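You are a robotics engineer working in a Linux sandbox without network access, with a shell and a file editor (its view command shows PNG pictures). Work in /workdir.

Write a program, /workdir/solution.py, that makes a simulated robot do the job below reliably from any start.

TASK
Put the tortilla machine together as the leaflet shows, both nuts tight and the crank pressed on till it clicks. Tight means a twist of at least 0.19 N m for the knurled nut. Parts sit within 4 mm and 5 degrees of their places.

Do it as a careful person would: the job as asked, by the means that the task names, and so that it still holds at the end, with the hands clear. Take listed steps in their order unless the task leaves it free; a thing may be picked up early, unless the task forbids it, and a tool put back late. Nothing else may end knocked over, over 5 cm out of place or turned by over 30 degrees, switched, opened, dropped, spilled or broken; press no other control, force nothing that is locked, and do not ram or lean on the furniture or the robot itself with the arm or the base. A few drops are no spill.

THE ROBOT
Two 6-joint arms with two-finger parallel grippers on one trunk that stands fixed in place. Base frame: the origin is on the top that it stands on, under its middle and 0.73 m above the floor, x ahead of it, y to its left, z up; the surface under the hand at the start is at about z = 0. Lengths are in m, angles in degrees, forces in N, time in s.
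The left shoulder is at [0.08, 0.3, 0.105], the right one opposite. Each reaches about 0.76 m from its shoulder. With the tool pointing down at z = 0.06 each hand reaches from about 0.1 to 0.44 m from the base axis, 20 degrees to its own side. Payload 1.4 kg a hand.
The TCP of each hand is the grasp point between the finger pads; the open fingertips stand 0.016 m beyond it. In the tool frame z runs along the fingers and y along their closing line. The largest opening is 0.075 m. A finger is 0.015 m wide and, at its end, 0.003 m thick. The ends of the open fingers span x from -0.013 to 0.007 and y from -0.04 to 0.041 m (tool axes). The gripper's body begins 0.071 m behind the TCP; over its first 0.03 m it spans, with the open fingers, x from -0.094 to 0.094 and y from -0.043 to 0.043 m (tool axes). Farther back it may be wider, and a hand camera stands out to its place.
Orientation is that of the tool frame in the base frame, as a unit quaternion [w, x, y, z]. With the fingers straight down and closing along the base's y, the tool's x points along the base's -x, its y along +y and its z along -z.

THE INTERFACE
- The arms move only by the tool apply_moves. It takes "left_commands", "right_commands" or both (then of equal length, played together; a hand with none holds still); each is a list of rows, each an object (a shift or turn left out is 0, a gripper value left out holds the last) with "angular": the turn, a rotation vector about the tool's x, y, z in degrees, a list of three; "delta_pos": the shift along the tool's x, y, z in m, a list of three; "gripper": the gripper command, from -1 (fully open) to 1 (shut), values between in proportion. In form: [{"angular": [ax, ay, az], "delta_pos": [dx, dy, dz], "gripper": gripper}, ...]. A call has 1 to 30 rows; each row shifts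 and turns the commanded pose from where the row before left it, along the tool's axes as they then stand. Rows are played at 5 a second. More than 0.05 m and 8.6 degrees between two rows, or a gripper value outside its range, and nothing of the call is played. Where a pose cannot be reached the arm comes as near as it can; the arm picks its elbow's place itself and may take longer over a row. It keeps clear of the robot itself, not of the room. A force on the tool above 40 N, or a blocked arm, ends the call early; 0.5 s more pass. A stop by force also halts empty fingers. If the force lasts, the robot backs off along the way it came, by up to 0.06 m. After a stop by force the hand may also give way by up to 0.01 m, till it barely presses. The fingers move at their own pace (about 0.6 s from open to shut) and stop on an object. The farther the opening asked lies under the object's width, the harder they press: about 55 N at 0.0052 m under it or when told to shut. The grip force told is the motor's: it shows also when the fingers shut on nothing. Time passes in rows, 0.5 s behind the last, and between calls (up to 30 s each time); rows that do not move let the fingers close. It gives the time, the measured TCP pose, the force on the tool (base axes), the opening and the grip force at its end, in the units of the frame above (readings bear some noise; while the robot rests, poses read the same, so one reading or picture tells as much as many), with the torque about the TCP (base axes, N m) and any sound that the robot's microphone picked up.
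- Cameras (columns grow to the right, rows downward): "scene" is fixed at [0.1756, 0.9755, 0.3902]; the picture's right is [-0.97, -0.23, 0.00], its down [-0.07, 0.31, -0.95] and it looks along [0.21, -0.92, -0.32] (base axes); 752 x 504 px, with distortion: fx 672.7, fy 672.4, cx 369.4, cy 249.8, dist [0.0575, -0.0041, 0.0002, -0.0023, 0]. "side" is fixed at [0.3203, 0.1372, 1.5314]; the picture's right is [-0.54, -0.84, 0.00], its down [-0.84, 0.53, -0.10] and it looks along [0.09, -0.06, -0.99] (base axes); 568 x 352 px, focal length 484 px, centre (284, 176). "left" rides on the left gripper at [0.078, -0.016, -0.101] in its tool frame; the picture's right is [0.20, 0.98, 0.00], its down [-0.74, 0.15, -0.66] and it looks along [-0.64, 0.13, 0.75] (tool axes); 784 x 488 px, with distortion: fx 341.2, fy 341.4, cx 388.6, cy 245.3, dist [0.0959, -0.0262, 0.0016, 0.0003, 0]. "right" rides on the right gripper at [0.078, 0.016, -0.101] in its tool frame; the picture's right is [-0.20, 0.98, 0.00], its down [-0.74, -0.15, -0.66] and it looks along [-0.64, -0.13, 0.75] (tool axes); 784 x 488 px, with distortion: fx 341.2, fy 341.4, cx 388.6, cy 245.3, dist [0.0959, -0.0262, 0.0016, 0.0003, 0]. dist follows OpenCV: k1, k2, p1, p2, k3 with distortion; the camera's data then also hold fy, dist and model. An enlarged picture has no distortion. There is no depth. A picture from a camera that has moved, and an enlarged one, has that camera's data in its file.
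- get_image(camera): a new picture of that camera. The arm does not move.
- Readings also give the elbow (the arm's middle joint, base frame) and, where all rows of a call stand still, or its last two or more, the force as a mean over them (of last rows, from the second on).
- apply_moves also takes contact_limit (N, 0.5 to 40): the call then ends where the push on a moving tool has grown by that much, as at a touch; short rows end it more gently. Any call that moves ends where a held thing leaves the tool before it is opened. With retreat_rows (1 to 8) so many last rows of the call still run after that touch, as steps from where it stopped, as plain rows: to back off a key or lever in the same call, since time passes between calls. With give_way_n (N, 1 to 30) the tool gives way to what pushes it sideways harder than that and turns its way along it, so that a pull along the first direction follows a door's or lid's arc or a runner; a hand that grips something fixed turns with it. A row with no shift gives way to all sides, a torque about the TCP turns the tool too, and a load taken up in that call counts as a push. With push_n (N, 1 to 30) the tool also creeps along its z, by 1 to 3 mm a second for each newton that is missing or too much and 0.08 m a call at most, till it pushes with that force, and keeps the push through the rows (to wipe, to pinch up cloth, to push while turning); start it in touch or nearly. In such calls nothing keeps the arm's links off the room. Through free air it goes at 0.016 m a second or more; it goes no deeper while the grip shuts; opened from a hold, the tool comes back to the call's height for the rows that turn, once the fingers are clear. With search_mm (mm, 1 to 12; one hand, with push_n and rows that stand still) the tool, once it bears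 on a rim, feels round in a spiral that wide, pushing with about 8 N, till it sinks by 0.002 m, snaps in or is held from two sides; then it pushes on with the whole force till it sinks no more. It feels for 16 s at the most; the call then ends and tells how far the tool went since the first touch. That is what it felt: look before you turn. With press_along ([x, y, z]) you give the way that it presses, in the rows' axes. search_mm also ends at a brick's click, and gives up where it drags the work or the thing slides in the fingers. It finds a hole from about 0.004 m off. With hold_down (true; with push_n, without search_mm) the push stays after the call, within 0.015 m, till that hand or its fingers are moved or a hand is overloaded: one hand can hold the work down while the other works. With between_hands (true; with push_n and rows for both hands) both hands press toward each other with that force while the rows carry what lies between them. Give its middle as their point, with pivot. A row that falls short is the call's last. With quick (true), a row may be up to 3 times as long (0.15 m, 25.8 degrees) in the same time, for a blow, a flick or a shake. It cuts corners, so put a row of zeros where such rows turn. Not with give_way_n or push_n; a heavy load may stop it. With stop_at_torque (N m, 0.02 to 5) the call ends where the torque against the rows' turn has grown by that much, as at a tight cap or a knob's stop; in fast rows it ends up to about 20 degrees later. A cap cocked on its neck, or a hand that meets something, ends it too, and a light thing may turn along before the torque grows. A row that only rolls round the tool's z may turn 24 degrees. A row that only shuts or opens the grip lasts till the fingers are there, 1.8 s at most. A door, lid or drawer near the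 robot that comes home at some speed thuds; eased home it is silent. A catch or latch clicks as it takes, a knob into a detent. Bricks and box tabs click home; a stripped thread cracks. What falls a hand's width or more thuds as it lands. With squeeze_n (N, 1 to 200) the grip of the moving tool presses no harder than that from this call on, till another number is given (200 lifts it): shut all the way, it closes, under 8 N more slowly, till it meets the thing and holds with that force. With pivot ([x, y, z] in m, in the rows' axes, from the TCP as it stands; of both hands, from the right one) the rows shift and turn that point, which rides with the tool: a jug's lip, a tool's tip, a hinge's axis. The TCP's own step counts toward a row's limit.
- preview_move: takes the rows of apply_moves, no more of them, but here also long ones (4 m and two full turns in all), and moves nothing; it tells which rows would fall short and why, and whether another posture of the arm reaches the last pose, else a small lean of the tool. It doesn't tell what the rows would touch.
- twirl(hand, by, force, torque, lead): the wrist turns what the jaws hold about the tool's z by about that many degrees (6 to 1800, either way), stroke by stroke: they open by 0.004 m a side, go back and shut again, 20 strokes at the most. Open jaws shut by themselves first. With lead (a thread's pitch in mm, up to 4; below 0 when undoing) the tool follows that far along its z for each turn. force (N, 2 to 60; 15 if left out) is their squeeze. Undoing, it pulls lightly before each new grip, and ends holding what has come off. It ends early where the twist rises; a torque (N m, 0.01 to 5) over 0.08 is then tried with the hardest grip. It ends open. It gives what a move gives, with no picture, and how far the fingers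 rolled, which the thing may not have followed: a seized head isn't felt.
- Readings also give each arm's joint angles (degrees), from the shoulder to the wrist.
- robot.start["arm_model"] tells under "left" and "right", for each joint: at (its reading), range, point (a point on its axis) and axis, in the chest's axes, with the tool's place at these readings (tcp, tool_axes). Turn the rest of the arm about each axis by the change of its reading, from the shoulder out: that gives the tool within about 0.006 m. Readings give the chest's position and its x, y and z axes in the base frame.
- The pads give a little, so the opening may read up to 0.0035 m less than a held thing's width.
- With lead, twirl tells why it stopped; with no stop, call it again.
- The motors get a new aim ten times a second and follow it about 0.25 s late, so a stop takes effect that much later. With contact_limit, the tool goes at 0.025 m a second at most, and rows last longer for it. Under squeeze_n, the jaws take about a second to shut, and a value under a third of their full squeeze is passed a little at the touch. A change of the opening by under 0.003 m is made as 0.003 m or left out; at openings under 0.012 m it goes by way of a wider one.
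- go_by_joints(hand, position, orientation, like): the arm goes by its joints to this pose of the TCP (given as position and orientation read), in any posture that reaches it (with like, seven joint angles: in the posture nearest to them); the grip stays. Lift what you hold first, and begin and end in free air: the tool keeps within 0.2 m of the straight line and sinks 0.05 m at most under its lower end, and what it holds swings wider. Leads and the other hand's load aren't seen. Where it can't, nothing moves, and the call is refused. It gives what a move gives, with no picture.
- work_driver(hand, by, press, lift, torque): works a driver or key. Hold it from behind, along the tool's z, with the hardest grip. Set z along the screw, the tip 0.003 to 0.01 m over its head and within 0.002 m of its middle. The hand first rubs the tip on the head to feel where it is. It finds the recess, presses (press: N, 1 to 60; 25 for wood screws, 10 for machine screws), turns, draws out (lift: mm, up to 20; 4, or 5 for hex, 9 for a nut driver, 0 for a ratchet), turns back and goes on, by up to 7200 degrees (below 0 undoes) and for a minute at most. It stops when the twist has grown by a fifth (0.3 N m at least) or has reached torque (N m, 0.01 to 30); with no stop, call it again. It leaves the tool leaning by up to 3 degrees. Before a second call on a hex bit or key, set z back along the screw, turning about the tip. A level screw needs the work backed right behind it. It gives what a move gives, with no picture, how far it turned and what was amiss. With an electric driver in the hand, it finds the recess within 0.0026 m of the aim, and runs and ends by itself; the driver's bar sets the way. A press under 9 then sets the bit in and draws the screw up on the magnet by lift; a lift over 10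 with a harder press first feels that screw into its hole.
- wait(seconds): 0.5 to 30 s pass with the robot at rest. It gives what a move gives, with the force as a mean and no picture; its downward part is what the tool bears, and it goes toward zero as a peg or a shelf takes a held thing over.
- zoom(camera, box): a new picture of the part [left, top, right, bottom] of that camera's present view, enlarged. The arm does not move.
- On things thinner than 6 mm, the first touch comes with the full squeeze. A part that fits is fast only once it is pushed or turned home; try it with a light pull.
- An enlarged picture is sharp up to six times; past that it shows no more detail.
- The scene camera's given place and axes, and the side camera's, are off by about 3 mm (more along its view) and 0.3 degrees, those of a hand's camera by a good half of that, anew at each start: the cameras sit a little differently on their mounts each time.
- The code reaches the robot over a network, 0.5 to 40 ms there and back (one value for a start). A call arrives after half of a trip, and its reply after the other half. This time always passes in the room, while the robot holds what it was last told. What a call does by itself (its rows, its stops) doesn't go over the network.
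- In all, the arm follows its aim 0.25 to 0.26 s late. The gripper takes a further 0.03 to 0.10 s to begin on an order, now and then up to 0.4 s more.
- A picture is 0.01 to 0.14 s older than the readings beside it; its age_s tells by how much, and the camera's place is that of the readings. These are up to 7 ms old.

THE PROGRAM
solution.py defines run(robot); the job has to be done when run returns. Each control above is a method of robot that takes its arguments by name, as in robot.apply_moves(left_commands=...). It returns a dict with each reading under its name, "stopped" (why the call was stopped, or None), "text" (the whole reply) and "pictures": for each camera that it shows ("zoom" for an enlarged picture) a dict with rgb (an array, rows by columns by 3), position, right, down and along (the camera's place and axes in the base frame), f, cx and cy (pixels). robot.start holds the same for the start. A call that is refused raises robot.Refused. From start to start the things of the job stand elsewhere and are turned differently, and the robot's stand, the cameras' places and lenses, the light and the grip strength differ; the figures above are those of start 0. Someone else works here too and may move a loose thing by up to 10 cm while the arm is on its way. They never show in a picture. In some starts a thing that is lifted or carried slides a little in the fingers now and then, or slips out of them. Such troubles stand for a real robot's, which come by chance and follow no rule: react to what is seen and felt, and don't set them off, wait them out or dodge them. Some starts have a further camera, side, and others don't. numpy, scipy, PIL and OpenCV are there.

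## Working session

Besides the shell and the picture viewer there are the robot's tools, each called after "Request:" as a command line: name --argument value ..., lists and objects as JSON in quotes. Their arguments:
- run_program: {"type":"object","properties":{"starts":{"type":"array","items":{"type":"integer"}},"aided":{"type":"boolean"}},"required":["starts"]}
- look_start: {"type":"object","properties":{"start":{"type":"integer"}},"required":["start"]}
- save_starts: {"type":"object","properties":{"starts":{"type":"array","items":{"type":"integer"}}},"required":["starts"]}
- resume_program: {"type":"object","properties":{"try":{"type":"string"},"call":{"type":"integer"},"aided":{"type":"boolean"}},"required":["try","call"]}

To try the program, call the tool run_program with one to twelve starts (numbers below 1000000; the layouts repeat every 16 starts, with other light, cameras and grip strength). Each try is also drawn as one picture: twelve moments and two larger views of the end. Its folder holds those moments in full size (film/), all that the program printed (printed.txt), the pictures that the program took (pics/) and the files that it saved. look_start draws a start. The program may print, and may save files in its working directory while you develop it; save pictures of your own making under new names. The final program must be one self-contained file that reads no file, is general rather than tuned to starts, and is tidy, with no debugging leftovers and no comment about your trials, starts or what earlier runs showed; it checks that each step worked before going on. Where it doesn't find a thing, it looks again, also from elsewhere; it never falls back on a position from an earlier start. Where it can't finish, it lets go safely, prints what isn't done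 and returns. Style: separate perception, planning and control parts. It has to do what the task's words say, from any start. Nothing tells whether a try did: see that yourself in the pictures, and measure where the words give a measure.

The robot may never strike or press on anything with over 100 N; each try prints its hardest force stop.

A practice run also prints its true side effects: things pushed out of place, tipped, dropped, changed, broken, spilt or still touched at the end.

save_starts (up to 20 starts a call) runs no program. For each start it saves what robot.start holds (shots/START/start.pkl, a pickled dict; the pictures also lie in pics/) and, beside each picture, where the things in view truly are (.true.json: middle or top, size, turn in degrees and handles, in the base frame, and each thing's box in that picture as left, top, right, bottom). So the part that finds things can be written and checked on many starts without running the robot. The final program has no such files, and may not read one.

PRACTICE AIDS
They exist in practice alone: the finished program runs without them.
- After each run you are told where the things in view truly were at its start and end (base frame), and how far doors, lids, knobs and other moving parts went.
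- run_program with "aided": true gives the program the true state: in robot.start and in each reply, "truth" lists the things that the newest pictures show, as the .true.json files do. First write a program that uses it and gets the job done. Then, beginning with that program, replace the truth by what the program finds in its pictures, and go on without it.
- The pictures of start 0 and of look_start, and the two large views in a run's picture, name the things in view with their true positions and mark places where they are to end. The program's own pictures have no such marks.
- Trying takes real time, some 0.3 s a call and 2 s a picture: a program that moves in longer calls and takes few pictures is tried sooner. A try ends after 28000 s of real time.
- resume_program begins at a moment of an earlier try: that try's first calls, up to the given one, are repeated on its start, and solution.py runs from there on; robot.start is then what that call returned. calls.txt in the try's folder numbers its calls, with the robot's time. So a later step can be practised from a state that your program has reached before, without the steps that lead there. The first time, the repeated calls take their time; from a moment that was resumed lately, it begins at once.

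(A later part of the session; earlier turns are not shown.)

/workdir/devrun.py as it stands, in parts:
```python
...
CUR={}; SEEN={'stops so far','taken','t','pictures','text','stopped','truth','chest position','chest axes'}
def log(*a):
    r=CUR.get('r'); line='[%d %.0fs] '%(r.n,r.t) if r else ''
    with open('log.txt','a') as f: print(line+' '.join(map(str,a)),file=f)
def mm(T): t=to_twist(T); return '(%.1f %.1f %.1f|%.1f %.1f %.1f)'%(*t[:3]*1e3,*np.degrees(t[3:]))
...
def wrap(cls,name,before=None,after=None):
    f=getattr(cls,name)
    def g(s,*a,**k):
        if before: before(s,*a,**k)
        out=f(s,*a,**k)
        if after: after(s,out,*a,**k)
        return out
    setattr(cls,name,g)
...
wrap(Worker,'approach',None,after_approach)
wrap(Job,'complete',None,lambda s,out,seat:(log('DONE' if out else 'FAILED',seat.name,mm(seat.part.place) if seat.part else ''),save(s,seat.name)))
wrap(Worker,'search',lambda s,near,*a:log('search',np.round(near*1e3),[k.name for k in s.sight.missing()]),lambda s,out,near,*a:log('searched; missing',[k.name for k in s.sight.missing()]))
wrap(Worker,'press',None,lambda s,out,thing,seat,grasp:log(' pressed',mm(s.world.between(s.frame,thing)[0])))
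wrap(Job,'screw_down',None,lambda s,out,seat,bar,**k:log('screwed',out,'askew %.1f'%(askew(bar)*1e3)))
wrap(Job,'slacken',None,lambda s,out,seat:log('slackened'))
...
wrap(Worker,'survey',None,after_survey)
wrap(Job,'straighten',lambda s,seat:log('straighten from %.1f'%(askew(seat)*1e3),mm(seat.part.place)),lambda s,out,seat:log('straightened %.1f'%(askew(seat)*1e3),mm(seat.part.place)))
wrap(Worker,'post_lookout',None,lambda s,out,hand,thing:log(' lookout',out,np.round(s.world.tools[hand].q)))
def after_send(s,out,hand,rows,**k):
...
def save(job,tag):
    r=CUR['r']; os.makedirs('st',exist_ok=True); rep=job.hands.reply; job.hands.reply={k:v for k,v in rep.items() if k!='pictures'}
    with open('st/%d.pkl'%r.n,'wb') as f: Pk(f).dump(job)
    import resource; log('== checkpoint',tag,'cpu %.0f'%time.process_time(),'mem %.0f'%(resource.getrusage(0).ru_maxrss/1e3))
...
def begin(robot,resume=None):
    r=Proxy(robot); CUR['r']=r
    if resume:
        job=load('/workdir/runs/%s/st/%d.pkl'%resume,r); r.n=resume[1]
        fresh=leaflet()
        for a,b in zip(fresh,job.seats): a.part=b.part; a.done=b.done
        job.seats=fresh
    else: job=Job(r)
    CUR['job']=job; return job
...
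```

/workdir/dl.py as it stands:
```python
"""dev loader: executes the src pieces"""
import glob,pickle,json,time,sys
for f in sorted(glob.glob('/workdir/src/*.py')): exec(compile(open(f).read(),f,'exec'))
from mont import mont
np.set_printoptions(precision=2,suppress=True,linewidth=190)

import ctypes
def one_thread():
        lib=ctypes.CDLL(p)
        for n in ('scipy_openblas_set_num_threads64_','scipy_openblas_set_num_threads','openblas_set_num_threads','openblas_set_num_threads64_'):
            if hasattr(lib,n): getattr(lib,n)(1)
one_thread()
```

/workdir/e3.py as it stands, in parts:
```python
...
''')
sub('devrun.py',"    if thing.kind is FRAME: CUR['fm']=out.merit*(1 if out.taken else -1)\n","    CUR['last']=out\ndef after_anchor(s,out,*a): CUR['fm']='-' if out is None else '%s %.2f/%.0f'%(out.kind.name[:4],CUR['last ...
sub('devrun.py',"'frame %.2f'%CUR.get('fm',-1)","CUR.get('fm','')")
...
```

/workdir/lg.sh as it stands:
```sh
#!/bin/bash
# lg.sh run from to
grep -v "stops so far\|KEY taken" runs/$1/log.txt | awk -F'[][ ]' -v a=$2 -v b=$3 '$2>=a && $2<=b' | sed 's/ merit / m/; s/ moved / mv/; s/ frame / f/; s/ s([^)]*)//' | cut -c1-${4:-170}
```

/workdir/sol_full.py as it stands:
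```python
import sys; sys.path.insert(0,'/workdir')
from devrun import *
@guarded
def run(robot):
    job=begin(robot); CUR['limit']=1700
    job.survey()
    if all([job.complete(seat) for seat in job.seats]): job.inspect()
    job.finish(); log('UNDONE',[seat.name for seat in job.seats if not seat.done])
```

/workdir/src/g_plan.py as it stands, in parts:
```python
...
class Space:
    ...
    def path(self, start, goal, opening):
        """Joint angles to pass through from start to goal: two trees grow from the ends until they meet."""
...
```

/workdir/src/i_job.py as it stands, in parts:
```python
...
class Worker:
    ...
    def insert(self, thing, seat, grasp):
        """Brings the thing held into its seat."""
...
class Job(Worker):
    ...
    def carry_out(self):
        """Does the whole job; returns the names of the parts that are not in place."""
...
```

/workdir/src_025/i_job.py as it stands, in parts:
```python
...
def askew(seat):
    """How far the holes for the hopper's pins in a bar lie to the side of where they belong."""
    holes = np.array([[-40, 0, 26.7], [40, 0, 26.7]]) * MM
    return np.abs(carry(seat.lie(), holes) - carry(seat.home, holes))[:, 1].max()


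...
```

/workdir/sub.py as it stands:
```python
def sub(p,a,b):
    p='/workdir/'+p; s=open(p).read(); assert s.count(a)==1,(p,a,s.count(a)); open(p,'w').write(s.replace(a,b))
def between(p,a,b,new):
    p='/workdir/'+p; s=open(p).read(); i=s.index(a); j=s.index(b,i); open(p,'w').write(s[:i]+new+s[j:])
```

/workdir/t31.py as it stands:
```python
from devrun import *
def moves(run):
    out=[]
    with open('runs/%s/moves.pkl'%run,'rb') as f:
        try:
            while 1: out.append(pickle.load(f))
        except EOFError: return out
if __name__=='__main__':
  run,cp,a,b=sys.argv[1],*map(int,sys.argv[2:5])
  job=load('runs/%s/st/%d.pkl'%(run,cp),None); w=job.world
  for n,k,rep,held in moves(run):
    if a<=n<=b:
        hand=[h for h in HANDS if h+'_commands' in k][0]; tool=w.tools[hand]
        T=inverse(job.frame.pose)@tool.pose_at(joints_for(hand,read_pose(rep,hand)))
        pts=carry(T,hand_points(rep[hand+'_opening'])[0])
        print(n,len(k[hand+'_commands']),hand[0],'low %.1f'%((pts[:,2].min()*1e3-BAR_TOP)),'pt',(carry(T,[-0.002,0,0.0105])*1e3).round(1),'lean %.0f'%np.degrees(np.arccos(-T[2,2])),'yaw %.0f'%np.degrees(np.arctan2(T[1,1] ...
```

```bash
cd /workdir; python - <<'E'
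from sub import *
sub('devrun.py',"wrap(Job,'complete',None,lambda s,out,seat:(log('DONE' if out else 'FAILED',seat.name,mm(seat.part.place) if seat.part else ''),save(s,seat.name)))",
"wrap(Job,'attempt',None,lambda s,out,seat:(log('DONE' if seat.done else 'FAILED',seat.name,mm(seat.part.place) if seat.part else ''),save(s,seat.name)))")
sub('devrun.py',"wrap(Job,'screw_down',None,lambda s,out,seat,bar,**k:log('screwed',out,'askew %.1f'%(askew(bar)*1e3)))",
"""wrap(Job,'screw_down',None,lambda s,out,seat,bar,**k:log('screwed',[mm(b.lie()) for b in s.seats[2:4]]))
_mf=dl.misfit
def _misfit(*a):
    out=_mf(*a); log(' misfit %.2f'%(out*1e3)); return out
dl.misfit=_misfit
wrap(Worker,'look_again',lambda s,things,slack:log('look again',[t.kind.name for t in things][:2]))""")
between('devrun.py',"wrap(Job,'straighten'","wrap(Worker,'post_lookout'","wrap(Job,'straighten',lambda s,seat,aside:log('straighten from',mm(seat.lie()),'to %.1f'%(aside*1e3)),lambda s,out,seat,aside:log('straightened',mm(seat.lie())))\n")
sub('devrun.py',"a.part=b.part; a.done=b.done","a.part=b.part; a.done=b.done; a.tries=getattr(b,'tries',0)")
open('sol_full.py','w').write('''import sys; sys.path.insert(0,'/workdir')
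from devrun import *
@guarded
def run(robot):
    job=begin(robot); CUR['limit']=1900
    log('UNDONE',job.carry_out())
''')
E
head -c 1500 runs/025_start29/calls.txt; ls runs/025_start29; cat t14.py | head -40
```

```text
1 3.9 s apply_moves
2 7.8 s apply_moves
3 11.6 s apply_moves
4 11.6 s get_image
5 14.2 s apply_moves
6 14.2 s get_image
7 16.1 s apply_moves
8 16.1 s get_image
9 18.1 s apply_moves
10 18.2 s get_image
11 20.0 s apply_moves
12 20.0 s get_image
13 21.9 s apply_moves
14 21.9 s get_image
15 24.1 s apply_moves
16 24.1 s get_image
17 26.4 s apply_moves
18 26.4 s get_image
19 28.2 s apply_moves
20 28.2 s get_image
21 31.1 s apply_moves
22 31.1 s get_image
23 33.9 s apply_moves
24 33.9 s get_image
25 35.8 s apply_moves
26 35.8 s get_image
27 37.9 s apply_moves
28 37.9 s get_image
29 39.7 s apply_moves
30 39.7 s get_image
31 41.6 s apply_moves
32 41.6 s get_image
33 43.8 s apply_moves
34 43.8 s get_image
35 46.3 s apply_moves
36 46.3 s get_image
37 48.2 s apply_moves
38 48.2 s get_image
39 83.9 s apply_moves
40 83.9 s get_image
41 85.8 s apply_moves
42 85.8 s get_image
43 88.2 s apply_moves
44 89.7 s apply_moves
45 91.6 s apply_moves
46 92.8 s apply_moves
47 94.5 s apply_moves
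48 94.5 s get_image
49 100.3 s apply_moves
50 100.3 s get_image
51 101.9 s apply_moves
52 103.8 s apply_moves
53 105.7 s apply_moves
54 105.7 s get_image
55 108.0 s apply_moves
56 109.9 s apply_moves
57 109.9 s get_image
58 111.1 s apply_moves
59 112.1 s apply_moves
60 113.0 s apply_moves
61 113.9 s apply_moves
62 114.9 s apply_moves
63 115.8 s apply_moves
64 116.8 s apply_moves
65 117.7 s apply_moves
66 117.7 s get_image
67 119.3 s apply_moves
68 120.8 s apply_moves
69 120.8 s get_image
70 129.6 s apply_moves
7calls.txt
film
film.png
log.txt
moves.pkl
ov
pics
printed.txt
solution.py
st
from devtools import *
def truth_world(s):
    st=pickle.load(open(f'shots/{s}/start.pkl','rb')); w=World(st)
    for t in truth_list(s):
        k,T=truth_pose(t)
        if k is None: continue
        if k is BAR and t.get('tilt',0)>3: T=shift(z=0.004)@T
        if k is NUT and t.get('tilt',0)>3: T=pose(t['centre'])@turn(x=57)@pose(-k.shape.centre)
        th=w.add(k,T,World.FLOOR)
        if k in STANDS: w.add(STANDS[k],T,World.FLOOR)
    w.rack=shift(0.819,w.all(FRAME)[0].pose[1,3]+0.0125-0.365)
    for h in HANDS: w.tools[h].q=np.array([-30,-8,92,83,90,0.])
    return w
def report(w,th,seat,g,t0,paths=False):
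    frame=w.all(FRAME)[0]; t1=time.time()
    tool=w.tools[g.hand]; P=th.pose@g.grip.place; Q=seat.pose(frame,g.variant)@g.grip.place; sp=Space(w,g.hand,without=[th])
    qa,qb=tool.joints_at(P),tool.joints_at(Q)
    info='room %.1f %.1f over %.0f'%(sp.room(qa,g.grip.width+.014)*1e3,sp.room(tool.joints_at(pose(seat.way_out*g.release)@Q),g.grip.width+.004)*1e3,sp.overreach(qa)*1e3)
    n=''
    if paths:
        L=taking_poses(tool,th.pose,g.grip.place[None])[0,3]
        th.parent,th.place=tool,inverse(g.grip.place)
        try: n=len(Space(w,g.hand,th).path(tool.joints_at(L),tool.joints_at(pose(seat.way_out*seat.stops[0])@Q),g.grip.width))
        except Trouble: n='NOPATH'
    th.parent,th.place=None,seat.pose(frame,g.variant,g.release if seat.kind in (SLIDE,CRANK) else 0)
    print('  %-12s %s c%.1f rel%.1f w%.0f at'%(seat.name,g.hand[0],g.cost,g.release*1e3,g.grip.width*1e3),(g.grip.place[:3,3]*1e3).round().astype(int),'z',P[:3,2].round(1),Q[:3,2].round(1),'sl %d %d'%(slack(qa),slack(qb)),info,n,'%.0fs'%(t1-t0))
if __name__=='__main__':
  only=[a for a in sys.argv[1:] if not a.isdigit()]
  for s in [int(a) for a in sys.argv[1:] if a.isdigit()]:
    w=truth_world(s); frame=w.all(FRAME)[0]; used=[]; print('start',s)
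    for seat in leaflet():
        t0=time.time(); ths=[t for t in w.all(seat.kind) if t not in used]
        if only and not any(o in seat.name for o in only): ths[0].place=seat.pose(frame,np.eye(4)); used.append(ths[0]); continue
        g,th=min([(choose_grasp(w,t,seat),t) for t in ths],key=lambda e:e[0].cost if e[0] else 99); used.append(th)
        if (g is None or g.cost>8) and seat.kind is not GUARD:
            lb=lay_by(w,th); g1=choose_grasp(w,th,lb)
            if g1: print('   direct',g and round(g.cost,1),'via',(lb.pose(frame,g1.variant)[:2,3]*1e3).round(),round(heading(lb.pose(frame,g1.variant)))); report(w,th,lb,g1,t0); g=choose_grasp(w,th,seat)
        if g is None: print('  ',seat.name,'NONE'); th.place=seat.pose(frame,np.eye(4)); continue
        report(w,th,seat,g,t0,True)
        if seat.kind in (SLIDE,):
```

```bash
cd /workdir; time python t14.py 2>&1 | tail -20 | cut -c1-220
```

```text
real	0m0.484s
user	0m0.827s
sys	0m0.064s
```

```bash
cd /workdir; (python t14.py 0 1 2 3 4 5 6 7 > /tmp/a.txt 2>&1 &  python t14.py 8 9 10 11 12 13 14 15 > /tmp/b.txt 2>&1; wait); cat /tmp/a.txt /tmp/b.txt | grep -c " c[0-9]"; cat /tmp/a.txt /tmp/b.txt | grep "NONE\|NOPATH\|direct\|Error\|start\| c[7-9]\.\| c1[0-9]" | cut -c1-150; cp sol_full.py solution.py
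```

```text
192
start 0
start 1
start 2
start 3
start 4
start 5
start 6
start 7
start 8
start 9
start 10
start 11
start 12
start 13
start 14
start 15
```

Request:
run_program --starts '[32,35,36,43,46]'

```text
start 32: the program ran to its end; ended at 1058 s after 602 calls; force stops 0; side effects: none; picture: runs/026_start32/film.png
truly, at the start (base frame, m): tortilla machine frame middle [0.325, 0.045, 0.062], turned -90.0 degrees; white roller middle [0.375, 0.353, 0.035], turned -180.0 degrees; blue roller middle [0.295, 0.364, 0.035], turned -180.0 degrees; bearing bar middle [0.446, 0.171, 0.018], turned 153.0 degrees; bearing bar middle [0.432, 0.434, 0.022], turned -174.0 degrees; gear guard middle [0.469, 0.385, 0.058], turned 0.0 degrees; dough hopper middle [0.494, -0.234, 0.032], turned -93.0 degrees; hopper lid middle [0.462, -0.392, 0.025], turned -128.0 degrees; tortilla slide middle [0.323, -0.198, 0.023], turned -94.0 degrees; knurled nut middle [0.436, 0.292, 0.016], turned 30.0 degrees; knurled nut middle [0.289, 0.2, 0.016], turned -90.0 degrees; machine crank middle [0.315, -0.356, 0.018], turned -4.0 degrees; parts board middle [0.38, 0.315, 0.02], turned -90.0 degrees; parts board middle [0.375, -0.277, 0.004], turned -94.0 degrees; tortilla machine leaflet middle [0.625, 0.3, 0.133], turned -90.0 degrees; glass cloth middle [0.665, -0.192, 0.151], its own corners [[0.763, -0.255, 0.049], [0.587, -0.117, 0.047], [0.576, -0.129, 0.05], [0.745, -0.27, 0.05]], 13% lying open
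truly, at the end (base frame, m): tortilla machine frame middle [0.325, 0.045, 0.062], turned -90.0 degrees; white roller middle [0.349, 0.028, 0.08], turned 180.0 degrees; blue roller middle [0.302, 0.037, 0.08], turned 180.0 degrees; bearing bar middle [0.326, -0.034, 0.099], turned -90.0 degrees; bearing bar middle [0.326, 0.102, 0.099], turned 90.0 degrees; gear guard middle [0.325, 0.122, 0.061], turned -90.0 degrees; dough hopper middle [0.326, 0.034, 0.131], turned -90.0 degrees; hopper lid middle [0.327, 0.035, 0.168], turned -90.0 degrees; tortilla slide middle [0.321, 0.032, 0.027], turned -90.0 degrees; knurled nut middle [0.325, 0.101, 0.12], turned 63.0 degrees; knurled nut middle [0.325, -0.035, 0.12], turned -125.0 degrees; machine crank middle [0.348, -0.085, 0.054], turned 179.0 degrees; parts board middle [0.38, 0.315, 0.02], turned -90.0 degrees; parts board middle [0.375, -0.277, 0.004], turned -94.0 degrees; tortilla machine leaflet middle [0.625, 0.3, 0.133], turned -90.0 degrees; pot cloth middle [0.656, -0.434, 0.222], its own corners [[0.739, -0.352, 0.134], [0.563, -0.482, 0.12], [0.57, -0.512, 0.143], [0.751, -0.377, 0.127]], 14% lying open
truly, parts that move: second towel arm turns from 0 (shut) to 122 (open) degrees: 77 at the start, 77 to 77 on the way, 77 at the end; third towel arm turns from 0 (shut) to 122 (open) degrees: 117 at the start, 117 to 117 on the way, 117 at the end; lowest towel arm turns from 0 (shut) to 122 (open) degrees: 42 at the start, 42 to 42 on the way, 42 at the end
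bearing bar: the left hand was stopped (stopped in row 6 (left hand): the held thing left the tool; the commanded pose is now the measured one)
slide: the slide is not yet at its stop
slide: the slide is not yet at its stop

start 35: the program ran to its end; ended at 985 s after 545 calls; force stops 0; side effects: none; picture: runs/026_start35/film.png
truly, at the start (base frame, m): tortilla machine frame middle [0.325, 0.095, 0.062], turned -90.0 degrees; white roller middle [0.379, 0.415, 0.035], turned -179.0 degrees; blue roller middle [0.299, 0.425, 0.035], turned -179.0 degrees; bearing bar middle [0.437, 0.335, 0.022], turned 5.0 degrees; bearing bar middle [0.447, 0.251, 0.022], turned -89.0 degrees; gear guard middle [0.473, 0.449, 0.058], turned 1.0 degrees; dough hopper middle [0.446, -0.174, 0.034], turned -87.0 degrees; hopper lid middle [0.472, -0.38, 0.025], turned -22.0 degrees; tortilla slide middle [0.319, -0.174, 0.023], turned -87.0 degrees; knurled nut middle [0.352, 0.262, 0.016], turned -89.0 degrees; knurled nut middle [0.296, 0.261, 0.016], turned -89.0 degrees; machine crank middle [0.33, -0.331, 0.018], turned 3.0 degrees; parts board middle [0.38, -0.246, 0.004], turned -87.0 degrees; parts board middle [0.385, 0.377, 0.02], turned -89.0 degrees; tortilla machine leaflet middle [0.625, 0.35, 0.133], turned -90.0 degrees; pot cloth middle [0.656, -0.384, 0.222], its own corners [[0.739, -0.302, 0.134], [0.563, -0.432, 0.12], [0.57, -0.462, 0.143], [0.751, -0.327, 0.127]], 14% lying open
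truly, at the end (base frame, m): tortilla machine frame middle [0.325, 0.095, 0.062], turned -90.0 degrees; white roller middle [0.349, 0.078, 0.08], turned -180.0 degrees; blue roller middle [0.302, 0.086, 0.08], turned -180.0 degrees; bearing bar middle [0.324, 0.151, 0.1], turned 90.0 degrees; bearing bar middle [0.325, 0.014, 0.099], turned -90.0 degrees; gear guard middle [0.325, 0.172, 0.061], turned -90.0 degrees; dough hopper middle [0.325, 0.083, 0.131], turned -89.0 degrees; hopper lid middle [0.326, 0.084, 0.168], turned 91.0 degrees; tortilla slide middle [0.321, 0.082, 0.027], turned -90.0 degrees; knurled nut middle [0.325, 0.015, 0.12], turned -16.0 degrees; knurled nut middle [0.325, 0.151, 0.12], turned 24.0 degrees; machine crank middle [0.347, -0.035, 0.054], turned 180.0 degrees; parts board middle [0.385, 0.377, 0.02], turned -89.0 degrees; parts board middle [0.38, -0.246, 0.004], turned -87.0 degrees; tortilla machine leaflet middle [0.625, 0.35, 0.133], turned -90.0 degrees; pot cloth middle [0.656, -0.384, 0.222], its own corners [[0.739, -0.302, 0.134], [0.563, -0.432, 0.12], [0.57, -0.462, 0.143], [0.751, -0.327, 0.127]], 14% lying open
truly, parts that move: second towel arm turns from 0 (shut) to 122 (open) degrees: 77 at the start, 77 to 77 on the way, 77 at the end; third towel arm turns from 0 (shut) to 122 (open) degrees: 117 at the start, 117 to 117 on the way, 117 at the end; lowest towel arm turns from 0 (shut) to 122 (open) degrees: 42 at the start, 42 to 42 on the way, 42 at the end
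bearing bar: the left hand was stopped (stopped in row 6 (left hand): the held thing left the tool; the commanded pose is now the measured one)
lid: the right hand was stopped (stopped in row 6 (right hand): the held thing left the tool; the commanded pose is now the measured one)

start 36: the program ran to its end; ended at 1053 s after 583 calls; force stops 0; side effects: none; picture: runs/026_start36/film.png
truly, at the start (base frame, m): tortilla machine frame middle [0.325, -0.005, 0.062], turned -90.0 degrees; white roller middle [0.375, 0.303, 0.035], turned -180.0 degrees; blue roller middle [0.295, 0.314, 0.035], turned -180.0 degrees; bearing bar middle [0.44, 0.19, 0.022], turned -90.0 degrees; bearing bar middle [0.44, 0.138, 0.022], turned -90.0 degrees; gear guard middle [0.469, 0.335, 0.058], turned 0.0 degrees; dough hopper middle [0.471, -0.251, 0.034], turned -96.0 degrees; hopper lid middle [0.431, -0.46, 0.025], turned 90.0 degrees; tortilla slide middle [0.345, -0.23, 0.023], turned -96.0 degrees; knurled nut middle [0.446, 0.249, 0.016], turned 143.0 degrees; knurled nut middle [0.236, 0.229, 0.008], turned -120.0 degrees; machine crank middle [0.331, -0.387, 0.018], turned -6.0 degrees; parts board middle [0.38, 0.265, 0.02], turned -90.0 degrees; parts board middle [0.393, -0.31, 0.004], turned -96.0 degrees; tortilla machine leaflet middle [0.62, 0.242, 0.133], turned -90.0 degrees; glass cloth middle [0.665, -0.242, 0.151], its own corners [[0.763, -0.305, 0.049], [0.587, -0.167, 0.047], [0.576, -0.179, 0.05], [0.745, -0.32, 0.05]], 13% lying open
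truly, at the end (base frame, m): tortilla machine frame middle [0.325, -0.005, 0.062], turned -90.0 degrees; white roller middle [0.349, -0.022, 0.08], turned -180.0 degrees; blue roller middle [0.301, -0.014, 0.08], turned -180.0 degrees; bearing bar middle [0.325, -0.086, 0.099], turned -90.0 degrees; bearing bar middle [0.326, 0.051, 0.099], turned -91.0 degrees; gear guard middle [0.326, 0.072, 0.061], turned -90.0 degrees; dough hopper middle [0.325, -0.018, 0.131], turned -91.0 degrees; hopper lid middle [0.324, -0.018, 0.167], turned 89.0 degrees; tortilla slide middle [0.321, -0.018, 0.027], turned -90.0 degrees; knurled nut middle [0.325, 0.051, 0.12], turned 66.0 degrees; knurled nut middle [0.325, -0.085, 0.12], turned 165.0 degrees; machine crank middle [0.347, -0.135, 0.054], turned 180.0 degrees; parts board middle [0.393, -0.31, 0.004], turned -96.0 degrees; parts board middle [0.38, 0.265, 0.02], turned -90.0 degrees; pot cloth middle [0.656, -0.484, 0.222], its own corners [[0.739, -0.402, 0.134], [0.563, -0.532, 0.12], [0.57, -0.562, 0.143], [0.751, -0.427, 0.127]], 14% lying open; second towel arm middle [0.657, -0.356, 0.28], turned to 77.0 degrees (shut 0.0, open 122.0)
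truly, parts that move: second towel arm turns from 0 (shut) to 122 (open) degrees: 77 at the start, 77 to 77 on the way, 77 at the end; lowest towel arm turns from 0 (shut) to 122 (open) degrees: 42 at the start, 42 to 42 on the way, 42 at the end

start 43: the program ran to its end; ended at 976 s after 532 calls; force stops 0; side effects: none; picture: runs/026_start43/film.png
truly, at the start (base frame, m): tortilla machine frame middle [0.325, 0.145, 0.062], turned -90.0 degrees; white roller middle [0.375, 0.453, 0.035], turned -180.0 degrees; blue roller middle [0.295, 0.464, 0.035], turned -180.0 degrees; bearing bar middle [0.44, 0.34, 0.022], turned -90.0 degrees; bearing bar middle [0.418, 0.282, 0.022], turned 60.0 degrees; gear guard middle [0.469, 0.485, 0.058], turned 0.0 degrees; dough hopper middle [0.483, -0.015, 0.031], turned -114.0 degrees; hopper lid middle [0.458, -0.304, 0.025], turned 176.0 degrees; tortilla slide middle [0.323, -0.1, 0.023], turned -90.0 degrees; knurled nut middle [0.345, 0.3, 0.016], turned -90.0 degrees; knurled nut middle [0.289, 0.3, 0.016], turned -90.0 degrees; machine crank middle [0.326, -0.258, 0.018], turned 0.0 degrees; parts board middle [0.38, 0.415, 0.02], turned -90.0 degrees; parts board middle [0.38, -0.175, 0.004], turned -90.0 degrees; tortilla machine leaflet middle [0.619, 0.388, 0.133], turned -90.0 degrees; pot cloth middle [0.656, -0.334, 0.222], its own corners [[0.739, -0.252, 0.134], [0.563, -0.382, 0.12], [0.57, -0.412, 0.143], [0.751, -0.277, 0.127]], 14% lying open
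truly, at the end (base frame, m): tortilla machine frame middle [0.325, 0.145, 0.062], turned -90.0 degrees; white roller middle [0.349, 0.128, 0.08], turned -180.0 degrees; blue roller middle [0.302, 0.136, 0.08], turned 180.0 degrees; bearing bar middle [0.325, 0.064, 0.099], turned -90.0 degrees; bearing bar middle [0.326, 0.202, 0.099], turned 90.0 degrees; gear guard middle [0.324, 0.223, 0.062], turned -90.0 degrees; dough hopper middle [0.326, 0.133, 0.131], turned -90.0 degrees; hopper lid middle [0.326, 0.133, 0.168], turned -90.0 degrees; tortilla slide middle [0.321, 0.132, 0.027], turned -90.0 degrees; knurled nut middle [0.325, 0.065, 0.12], turned 69.0 degrees; knurled nut middle [0.325, 0.201, 0.12], turned 2.0 degrees; machine crank middle [0.347, 0.015, 0.054], turned 180.0 degrees; parts board middle [0.381, 0.415, 0.02], turned -90.0 degrees; parts board middle [0.38, -0.175, 0.004], turned -90.0 degrees; tortilla machine leaflet middle [0.619, 0.388, 0.133], turned -90.0 degrees; pot cloth middle [0.656, -0.334, 0.222], its own corners [[0.739, -0.252, 0.134], [0.563, -0.382, 0.12], [0.57, -0.412, 0.143], [0.751, -0.277, 0.127]], 14% lying open
truly, parts that move: second towel arm turns from 0 (shut) to 122 (open) degrees: 77 at the start, 77 to 77 on the way, 77 at the end; lowest towel arm turns from 0 (shut) to 122 (open) degrees: 42 at the start, 42 to 42 on the way, 42 at the end
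slide: the slide is not where it was

start 46: the program ran to its end; ended at 160 s after 77 calls; force stops 0; side effects: tm drive is still touched; picture: runs/026_start46/film.png
truly, at the start (base frame, m): tortilla machine frame middle [0.325, -0.055, 0.062], turned -90.0 degrees; white roller middle [0.375, 0.253, 0.035], turned -180.0 degrees; blue roller middle [0.295, 0.264, 0.035], turned -180.0 degrees; bearing bar middle [0.44, 0.14, 0.022], turned -90.0 degrees; bearing bar middle [0.44, 0.088, 0.022], turned -90.0 degrees; gear guard middle [0.469, 0.285, 0.058], turned 0.0 degrees; dough hopper middle [0.467, -0.298, 0.033], turned -120.0 degrees; hopper lid middle [0.472, -0.505, 0.025], turned -83.0 degrees; tortilla slide middle [0.317, -0.356, 0.023], turned -83.0 degrees; knurled nut middle [0.446, 0.198, 0.016], turned -121.0 degrees; knurled nut middle [0.289, 0.1, 0.016], turned -90.0 degrees; machine crank middle [0.34, -0.513, 0.018], turned 7.0 degrees; parts board middle [0.38, 0.215, 0.02], turned -90.0 degrees; parts board middle [0.383, -0.424, 0.004], turned -83.0 degrees; tortilla machine leaflet middle [0.62, 0.156, 0.133], turned -91.0 degrees; glass cloth middle [0.665, -0.292, 0.151], its own corners [[0.763, -0.355, 0.049], [0.587, -0.217, 0.047], [0.576, -0.229, 0.05], [0.745, -0.37, 0.05]], 13% lying open
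truly, at the end (base frame, m): tortilla machine frame middle [0.325, -0.055, 0.062], turned -90.0 degrees; white roller middle [0.349, -0.075, 0.082], turned -165.0 degrees; blue roller middle [0.295, 0.264, 0.035], turned -180.0 degrees; bearing bar middle [0.44, 0.14, 0.022], turned -90.0 degrees; bearing bar middle [0.44, 0.088, 0.022], turned -90.0 degrees; gear guard middle [0.469, 0.285, 0.058], turned 0.0 degrees; dough hopper middle [0.467, -0.298, 0.033], turned -120.0 degrees; hopper lid middle [0.472, -0.505, 0.025], turned -83.0 degrees; tortilla slide middle [0.317, -0.356, 0.023], turned -83.0 degrees; knurled nut middle [0.446, 0.198, 0.016], turned -121.0 degrees; knurled nut middle [0.289, 0.1, 0.016], turned -90.0 degrees; machine crank middle [0.34, -0.513, 0.018], turned 7.0 degrees; parts board middle [0.383, -0.424, 0.004], turned -83.0 degrees; parts board middle [0.38, 0.215, 0.02], turned -90.0 degrees; tortilla machine leaflet middle [0.62, 0.156, 0.133], turned -91.0 degrees; glass cloth middle [0.665, -0.292, 0.151], its own corners [[0.763, -0.355, 0.049], [0.587, -0.217, 0.047], [0.576, -0.229, 0.05], [0.745, -0.37, 0.05]], 13% lying open
truly, parts that move: second towel arm turns from 0 (shut) to 122 (open) degrees: 77 at the start, 77 to 77 on the way, 77 at the end; lowest towel arm turns from 0 (shut) to 122 (open) degrees: 42 at the start, 42 to 42 on the way, 42 at the end
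white roller: the white roller is not where it was
white roller: no free way for the left hand
white roller: no free way for the left hand
white roller: no free way for the left hand
white roller: no free way for the left hand
white roller: no free way for the left hand
no free way for the left hand
no free way for the left hand
no free way for the left hand
no free way for the left hand
```

```bash
cd /workdir
./lg.sh 026_start46 0 100 200; for s in 32 35 36 43; do echo == $s; grep -n "misfit\|straighten\|slacken\|PRINT\|final\|look again\|UNDONE\|search" runs/026_start$s/log.txt | cut -c1-130; done
```

```text
[38 49s] survey f[-2  1  0] 0; whit [-3  2  2] 1; blue [-3  3  2] 0; bar [-2  2 -1] 2; bar [-1  1 -1] 4; guard [-2  3  0] 0; hopper [-2 -1 -1] 1; lid [-1 -3 -2] 0; slide [-3 -1  1] 1; nut [-2  3  0] 0
[38 49s] == checkpoint survey cpu 57 mem 628
[40 85s]  look l white roller m0.63  mv(0.3 0.7 -0.0|-0.4 -0.1 -0.3) at (48.7 329.3 36.5|0.0 0.1 0.3) fram 0.63/351
[42 87s]  look l white roller m0.55  mv(-0.0 0.2 0.1|0.0 -0.2 0.0) at (48.6 329.5 36.6|0.0 -0.2 0.3) -
[42 87s] approach white roller left c0.5 rel0.0 w46.0 (-0.7 8.4 3.5|113.3 109.2 -7.9)
[46 94s]  fingers l 0.0 -> 45.6 F 57.9
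[48 96s]  look l white roller m0.44  mv(0.1 0.4 -0.8|-0.1 0.2 -0.1) at (47.4 328.5 63.0|-0.3 0.3 0.2) -
[50 102s]  look l white roller m0.40  mv(1.6 1.7 -5.0|0.4 0.4 0.2) at (27.1 -2.6 132.7|0.5 -0.5 0.0) fram 0.61/857
[53 105s]  look l white roller m0.39  mv(0.6 -1.8 -0.8|-0.0 -0.1 -0.4) at (24.7 -1.4 109.9|0.0 -0.1 -0.2) fram 0.68/1207
[55 108s]  look l white roller m0.36  mv(-0.2 -0.4 -0.5|0.1 0.0 -0.1) at (23.4 -0.3 110.5|0.0 -0.2 -0.2) fram 0.67/1242
[57 110s]  lower 31.0->-1.0: 25.2 [ 1. -1. -2.]
[58 113s]  wiggle True
[63 118s]  lower 23.2->-1.0: -0.4 [ 0. -1. -2.]
[65 118s]  look l white roller m0.30 NOT TAKEN mv(0.5 0.8 1.0|0.0 -0.1 -0.1) at (23.1 0.3 81.5|-0.3 0.2 -0.1) fram 0.68/2145
[66 123s]  lookout True [  0.  -3.  96.  68.  75. -30.]
[67 123s]  look r white roller m0.27 NOT TAKEN mv(0.0 -0.0 0.0|0.0 -0.0 -0.0) at (23.4 0.2 81.6|-0.3 0.2 -0.2) fram 0.66/1608
[68 126s] PRINT white roller: the white roller is not where it was
[68 126s] FAILED white roller 
[68 126s] == checkpoint white roller cpu 62 mem 628
[69 127s]  fingers l 0.0 -> 45.6 F 58.3
[69 127s] PRINT white roller: no free way for the left hand
[69 127s] FAILED white roller 
[69 127s] == checkpoint white roller cpu 65 mem 628
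[70 131s]  fingers l 0.0 -> 45.6 F 58.2
[70 131s] PRINT white roller: no free way for the left hand
[70 131s] FAILED white roller 
[70 131s] == checkpoint white roller cpu 67 mem 628
[71 134s]  fingers l 0.0 -> 45.6 F 57.8
[71 134s] PRINT white roller: no free way for the left hand
[71 134s] FAILED white roller 
[71 134s] == checkpoint white roller cpu 71 mem 628
[72 138s]  fingers l 0.0 -> 45.6 F 57.9
[72 138s] PRINT white roller: no free way for the left hand
[72 138s] FAILED white roller 
[72 138s] == checkpoint white roller cpu 74 mem 628
[73 142s]  fingers l 0.0 -> 45.6 F 57.7
[73 142s] PRINT white roller: no free way for the left hand
[73 142s] FAILED white roller 
[73 142s] == checkpoint white roller cpu 76 mem 628
[74 146s]  fingers l 0.0 -> 45.6 F 57.9
[74 146s] PRINT no free way for the left hand
[75 150s]  fingers l 0.0 -> 45.6 F 58.1
[75 150s] PRINT no free way for the left hand
[76 154s]  fingers l 0.0 -> 45.6 F 57.8
[76 154s] PRINT no free way for the left hand
[76 154s] PRINT no free way for the left hand
[77 160s] UNDONE ['white roller', 'blue roller', 'bearing bar', 'bearing bar', 'nut', 'nut', 'gear guard', 'hopper', 'lid', 'slide', 'crank']
== 32
48:[129 215s] PRINT bearing bar: the left hand was stopped (stopped in row 6 (left hand): the held thing left the tool; the comman
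52:[130 216s] search [434. 434.  39.] ['bearing bar']
53:[136 224s] searched; missing []
66:[165 264s] look again ['bearing bar']
122:[240 447s]  misfit 0.32
177:[307 607s]  misfit 0.85
183:[315 628s] slackened
184:[315 628s] straighten from (0.3 68.6 86.7|-0.1 -0.1 -0.7) to 0.7
191:[328 647s] straightened (0.6 69.1 86.2|-0.0 0.0 0.2)
207:[344 680s]  misfit 0.46
222:[374 722s] look again ['gear guard']
286:[529 955s] PRINT slide: the slide is not yet at its stop
293:[541 968s] PRINT slide: the slide is not yet at its stop
319:[594 1036s] look again ['white roller', 'blue roller']
320:[600 1052s]  final white roller True (-0.4 0.3 0.5|0.1 0.0 0.1)
321:[600 1052s]  final blue roller True (-0.1 -0.2 0.3|-0.1 0.0 -0.1)
322:[600 1052s]  final bearing bar True (0.4 0.6 0.0|0.0 0.4 -0.1)
323:[600 1052s]  final bearing bar True (0.5 1.8 0.1|0.4 -0.1 -0.0)
324:[600 1052s]  final nut True (-0.1 0.0 0.1|0.1 0.4 0.0)
325:[600 1052s]  final nut True (-0.1 -0.2 0.5|0.4 0.4 0.0)
326:[600 1052s]  final gear guard True (-0.5 0.5 1.2|2.2 0.0 0.0)
327:[600 1052s]  final hopper True (1.1 0.6 0.9|0.0 -0.2 -0.5)
328:[600 1052s]  final lid True (2.1 0.9 1.6|0.2 -0.1 -0.7)
329:[600 1052s]  final slide True (-2.1 -1.4 -0.3|0.6 0.8 -0.1)
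330:[600 1052s]  final crank True (0.6 1.0 -0.5|0.3 90.6 -0.3)
331:[602 1058s] UNDONE []
== 35
47:[132 217s] PRINT bearing bar: the left hand was stopped (stopped in row 6 (left hand): the held thing left the tool; the comman
51:[133 218s] search [445. 335.  37.] ['bearing bar']
52:[139 228s] searched; missing []
122:[236 444s]  misfit 0.24
177:[304 618s]  misfit 0.42
212:[370 716s] PRINT lid: the right hand was stopped (stopped in row 6 (right hand): the held thing left the tool; the commanded p
216:[371 717s] search [ 477. -382.  101.] ['lid']
217:[377 724s] searched; missing []
280:[537 961s] look again ['white roller', 'blue roller']
281:[543 979s]  final white roller True (0.3 -0.7 0.6|0.1 0.0 0.2)
282:[543 979s]  final blue roller True (-0.3 -0.5 1.1|0.5 0.0 0.3)
283:[543 979s]  final bearing bar True (-0.0 -1.0 -0.0|-0.4 0.2 -0.1)
284:[543 979s]  final bearing bar True (-1.1 -0.1 0.3|-0.5 0.5 -0.3)
285:[543 979s]  final nut True (-0.1 0.2 0.4|-0.0 0.3 0.0)
286:[543 979s]  final nut True (-0.4 0.5 0.5|0.3 0.2 0.0)
287:[543 979s]  final gear guard True (-2.2 0.5 2.5|1.6 0.5 -0.0)
288:[543 979s]  final hopper True (-1.0 0.6 1.7|0.2 -0.0 0.8)
289:[543 979s]  final lid True (1.6 0.7 0.9|0.2 0.5 0.9)
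290:[543 979s]  final slide True (-1.8 -1.1 0.3|0.5 0.3 0.2)
291:[543 979s]  final crank True (1.4 0.6 -0.2|0.4 94.1 -0.2)
292:[545 984s] UNDONE []
== 36
313:[281 509s]  misfit 0.46
420:[350 685s]  misfit 0.90
433:[358 708s] slackened
434:[358 708s] straighten from (0.6 68.1 86.6|-0.3 -0.0 -0.0) to -0.7
450:[371 726s] straightened (0.7 67.5 86.1|0.1 0.0 -0.8)
477:[387 760s]  misfit 0.73
699:[575 1031s] look again ['white roller', 'blue roller']
704:[581 1048s]  final white roller True (0.2 -1.0 0.6|0.2 0.0 0.1)
705:[581 1048s]  final blue roller True (0.2 -0.8 0.6|0.1 0.0 0.4)
706:[581 1048s]  final bearing bar True (-0.1 -1.0 0.7|0.1 0.1 0.5)
707:[581 1048s]  final bearing bar True (0.5 -0.1 0.8|0.0 0.0 -0.5)
708:[581 1048s]  final nut True (0.3 0.7 0.1|0.4 0.4 0.0)
709:[581 1048s]  final nut True (0.1 0.4 0.9|0.7 0.2 0.0)
710:[581 1048s]  final gear guard True (1.7 0.1 1.0|1.4 -0.1 0.1)
711:[581 1048s]  final hopper True (-0.2 -0.6 1.0|0.1 -0.2 -0.5)
712:[581 1048s]  final lid True (-0.3 -1.2 2.1|-0.3 0.1 -0.9)
713:[581 1048s]  final slide True (-1.5 -0.8 0.6|-0.2 0.1 -0.0)
714:[581 1048s]  final crank True (1.0 1.9 -1.2|0.4 92.7 -0.6)
717:[583 1053s] UNDONE []
== 43
107:[219 412s]  misfit 0.11
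164:[290 605s]  misfit 0.65
223:[416 801s] PRINT slide: the slide is not where it was
226:[416 801s] search [ 324. -103.   11.] ['slide']
227:[423 813s] searched; missing []
262:[524 952s] look again ['white roller', 'blue roller']
263:[530 970s]  final white roller True (-0.3 -0.3 0.3|0.1 0.0 0.4)
264:[530 970s]  final blue roller True (-0.3 -0.7 0.4|-0.0 0.0 0.1)
265:[530 970s]  final bearing bar True (-0.2 -1.3 -0.1|-0.1 -0.2 0.1)
266:[530 970s]  final bearing bar True (-0.0 0.5 0.3|0.0 0.3 -0.2)
267:[530 970s]  final nut True (-0.2 -0.1 0.1|-0.1 0.2 0.0)
268:[530 970s]  final nut True (-0.5 0.1 0.3|0.2 0.3 0.0)
269:[530 970s]  final gear guard True (-2.3 -0.1 1.5|0.4 0.4 0.3)
270:[530 970s]  final hopper True (0.8 -0.0 0.9|-0.0 -0.4 -0.0)
271:[530 970s]  final lid True (1.0 0.2 0.7|-0.3 0.1 -0.2)
272:[530 970s]  final slide True (-1.2 -1.8 0.4|0.7 -0.0 -0.1)
273:[530 970s]  final crank True (0.5 0.7 -0.1|0.3 92.2 0.5)
274:[532 976s] UNDONE []
```

```bash
cd /workdir; cat ovs.py crop.py replay.py; python ovs.py 026_start46 48 55 65 67
```

```text
import sys,cv2,numpy as np,glob
run='runs/'+sys.argv[1]; ims=[]
crop='c' in sys.argv
for n in [a for a in sys.argv[2:] if a.isdigit()]:
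    im=cv2.imread('%s/ov/%04d.jpg'%(run,int(n)))
    if crop: im=cv2.resize(im[120:420,160:640],(784,488),interpolation=cv2.INTER_CUBIC)
    cv2.putText(im,n,(5,20),0,0.7,(255,0,255),2); ims.append(im)
while len(ims)%2 and len(ims)>1: ims.append(ims[0]*0)
cv2.imwrite('v/a.jpg',ims[0] if len(ims)==1 else np.vstack([np.hstack(ims[i:i+2]) for i in range(0,len(ims),2)]))
"""crop.py run call:x0,y0,x1,y1[:o] ... (coordinates as in the overlay; o = overlay instead of raw)"""
import sys,cv2,numpy as np,glob,os
def pictures(run):
    calls=[l.split() for l in open('/workdir/runs/%s/calls.txt'%run)]; ns=[int(c[0]) for c in calls if c[3]=='get_image']
    fs=sorted((f for f in glob.glob('/workdir/runs/%s/pics/*.png'%run) if not os.path.basename(f).startswith('000')),key=lambda f:int(os.path.basename(f).split('_')[0]))
    return dict(zip(ns[-len(fs):],fs))
ims=[]; box=None
for a in sys.argv[1:]:
    if '_start' in a or a=='rp': run=a; continue
    f,*b=a.split(':')
    if b and ',' in b[0]: box=list(map(int,b[0].split(',')))
    x0,y0,x1,y1=box
    im=(cv2.imread('runs/%s/ov/%04d.jpg'%(run,int(f))) if 'o' in b else cv2.imread(pictures(run)[int(f)])[::-1,::-1])[y0:y1,x0:x1]
    s=min(500/im.shape[1],400/im.shape[0]); im=cv2.resize(im,None,fx=s,fy=s,interpolation=cv2.INTER_CUBIC); cv2.putText(im,f,(5,20),0,0.6,(255,0,255),2); ims.append(im)
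H,W=max(i.shape[0] for i in ims),max(i.shape[1] for i in ims); ims=[np.pad(i,((0,H-i.shape[0]),(0,W-i.shape[1]),(0,0))) for i in ims]
while len(ims)>3 and len(ims)%3: ims.append(ims[0]*0)
cv2.imwrite('v/a.jpg',np.vstack([np.hstack(ims[i:i+3]) for i in range(0,len(ims),3)]))
"""offline replay of a dev run from a checkpoint: the code gets the recorded replies and pictures"""
from t31 import *
import glob,tempfile
def pictures(run):
    calls=[l.split() for l in open('/workdir/runs/%s/calls.txt'%run)]; ns=[int(c[0]) for c in calls if c[3]=='get_image']
    fs=sorted((f for f in glob.glob('/workdir/runs/%s/pics/*.png'%run) if not os.path.basename(f).startswith('000')),key=lambda f:int(os.path.basename(f).split('_')[0]))
    return dict(zip(ns[-len(fs):],fs))
def picture(f):
    p=json.load(open(f[:-3]+'json')); p['rgb']=cv2.imread(f)[...,::-1].copy(); return p
class End(BaseException): pass
class Fake:
    class Refused(Exception): pass
    def __init__(s,run,n,end):
        s.mv={m[0]:m[2] for m in moves(run)}; s.pics=pictures(run); s.n=n; s.end=end; s.start=None; s.last=s.mv[max(k for k in s.mv if k<=n)]
    def apply_moves(s,**k):
        if s.n+1 in s.mv: s.n+=1; s.last=s.mv[s.n]
        else: s.last=dict(s.last,stopped=None)
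        CUR['r'].n=s.n; return s.last
    def get_image(s,camera):
        s.n=min(k for k in s.pics if k>s.n and camera in s.pics[k]); CUR['r'].n=s.n
        if s.n>s.end: raise End
        return {'pictures':{camera:picture(s.pics[s.n])}}
def replay(run,cp,end,what=None):
    fake=Fake(run,cp,end); os.makedirs('/workdir/runs/rp',exist_ok=True); os.chdir('/workdir/runs/rp')
    for f in ('log.txt','moves.pkl'):
        if os.path.exists(f): os.remove(f)
    job=begin(fake,(run,cp))
    try:
        if what: what(job)
        else: all(job.complete(seat) for seat in job.seats if not seat.done)
    except End: pass
    os.chdir('/workdir'); return job
if __name__=='__main__': replay(sys.argv[1],int(sys.argv[2]),int(sys.argv[3]))
```

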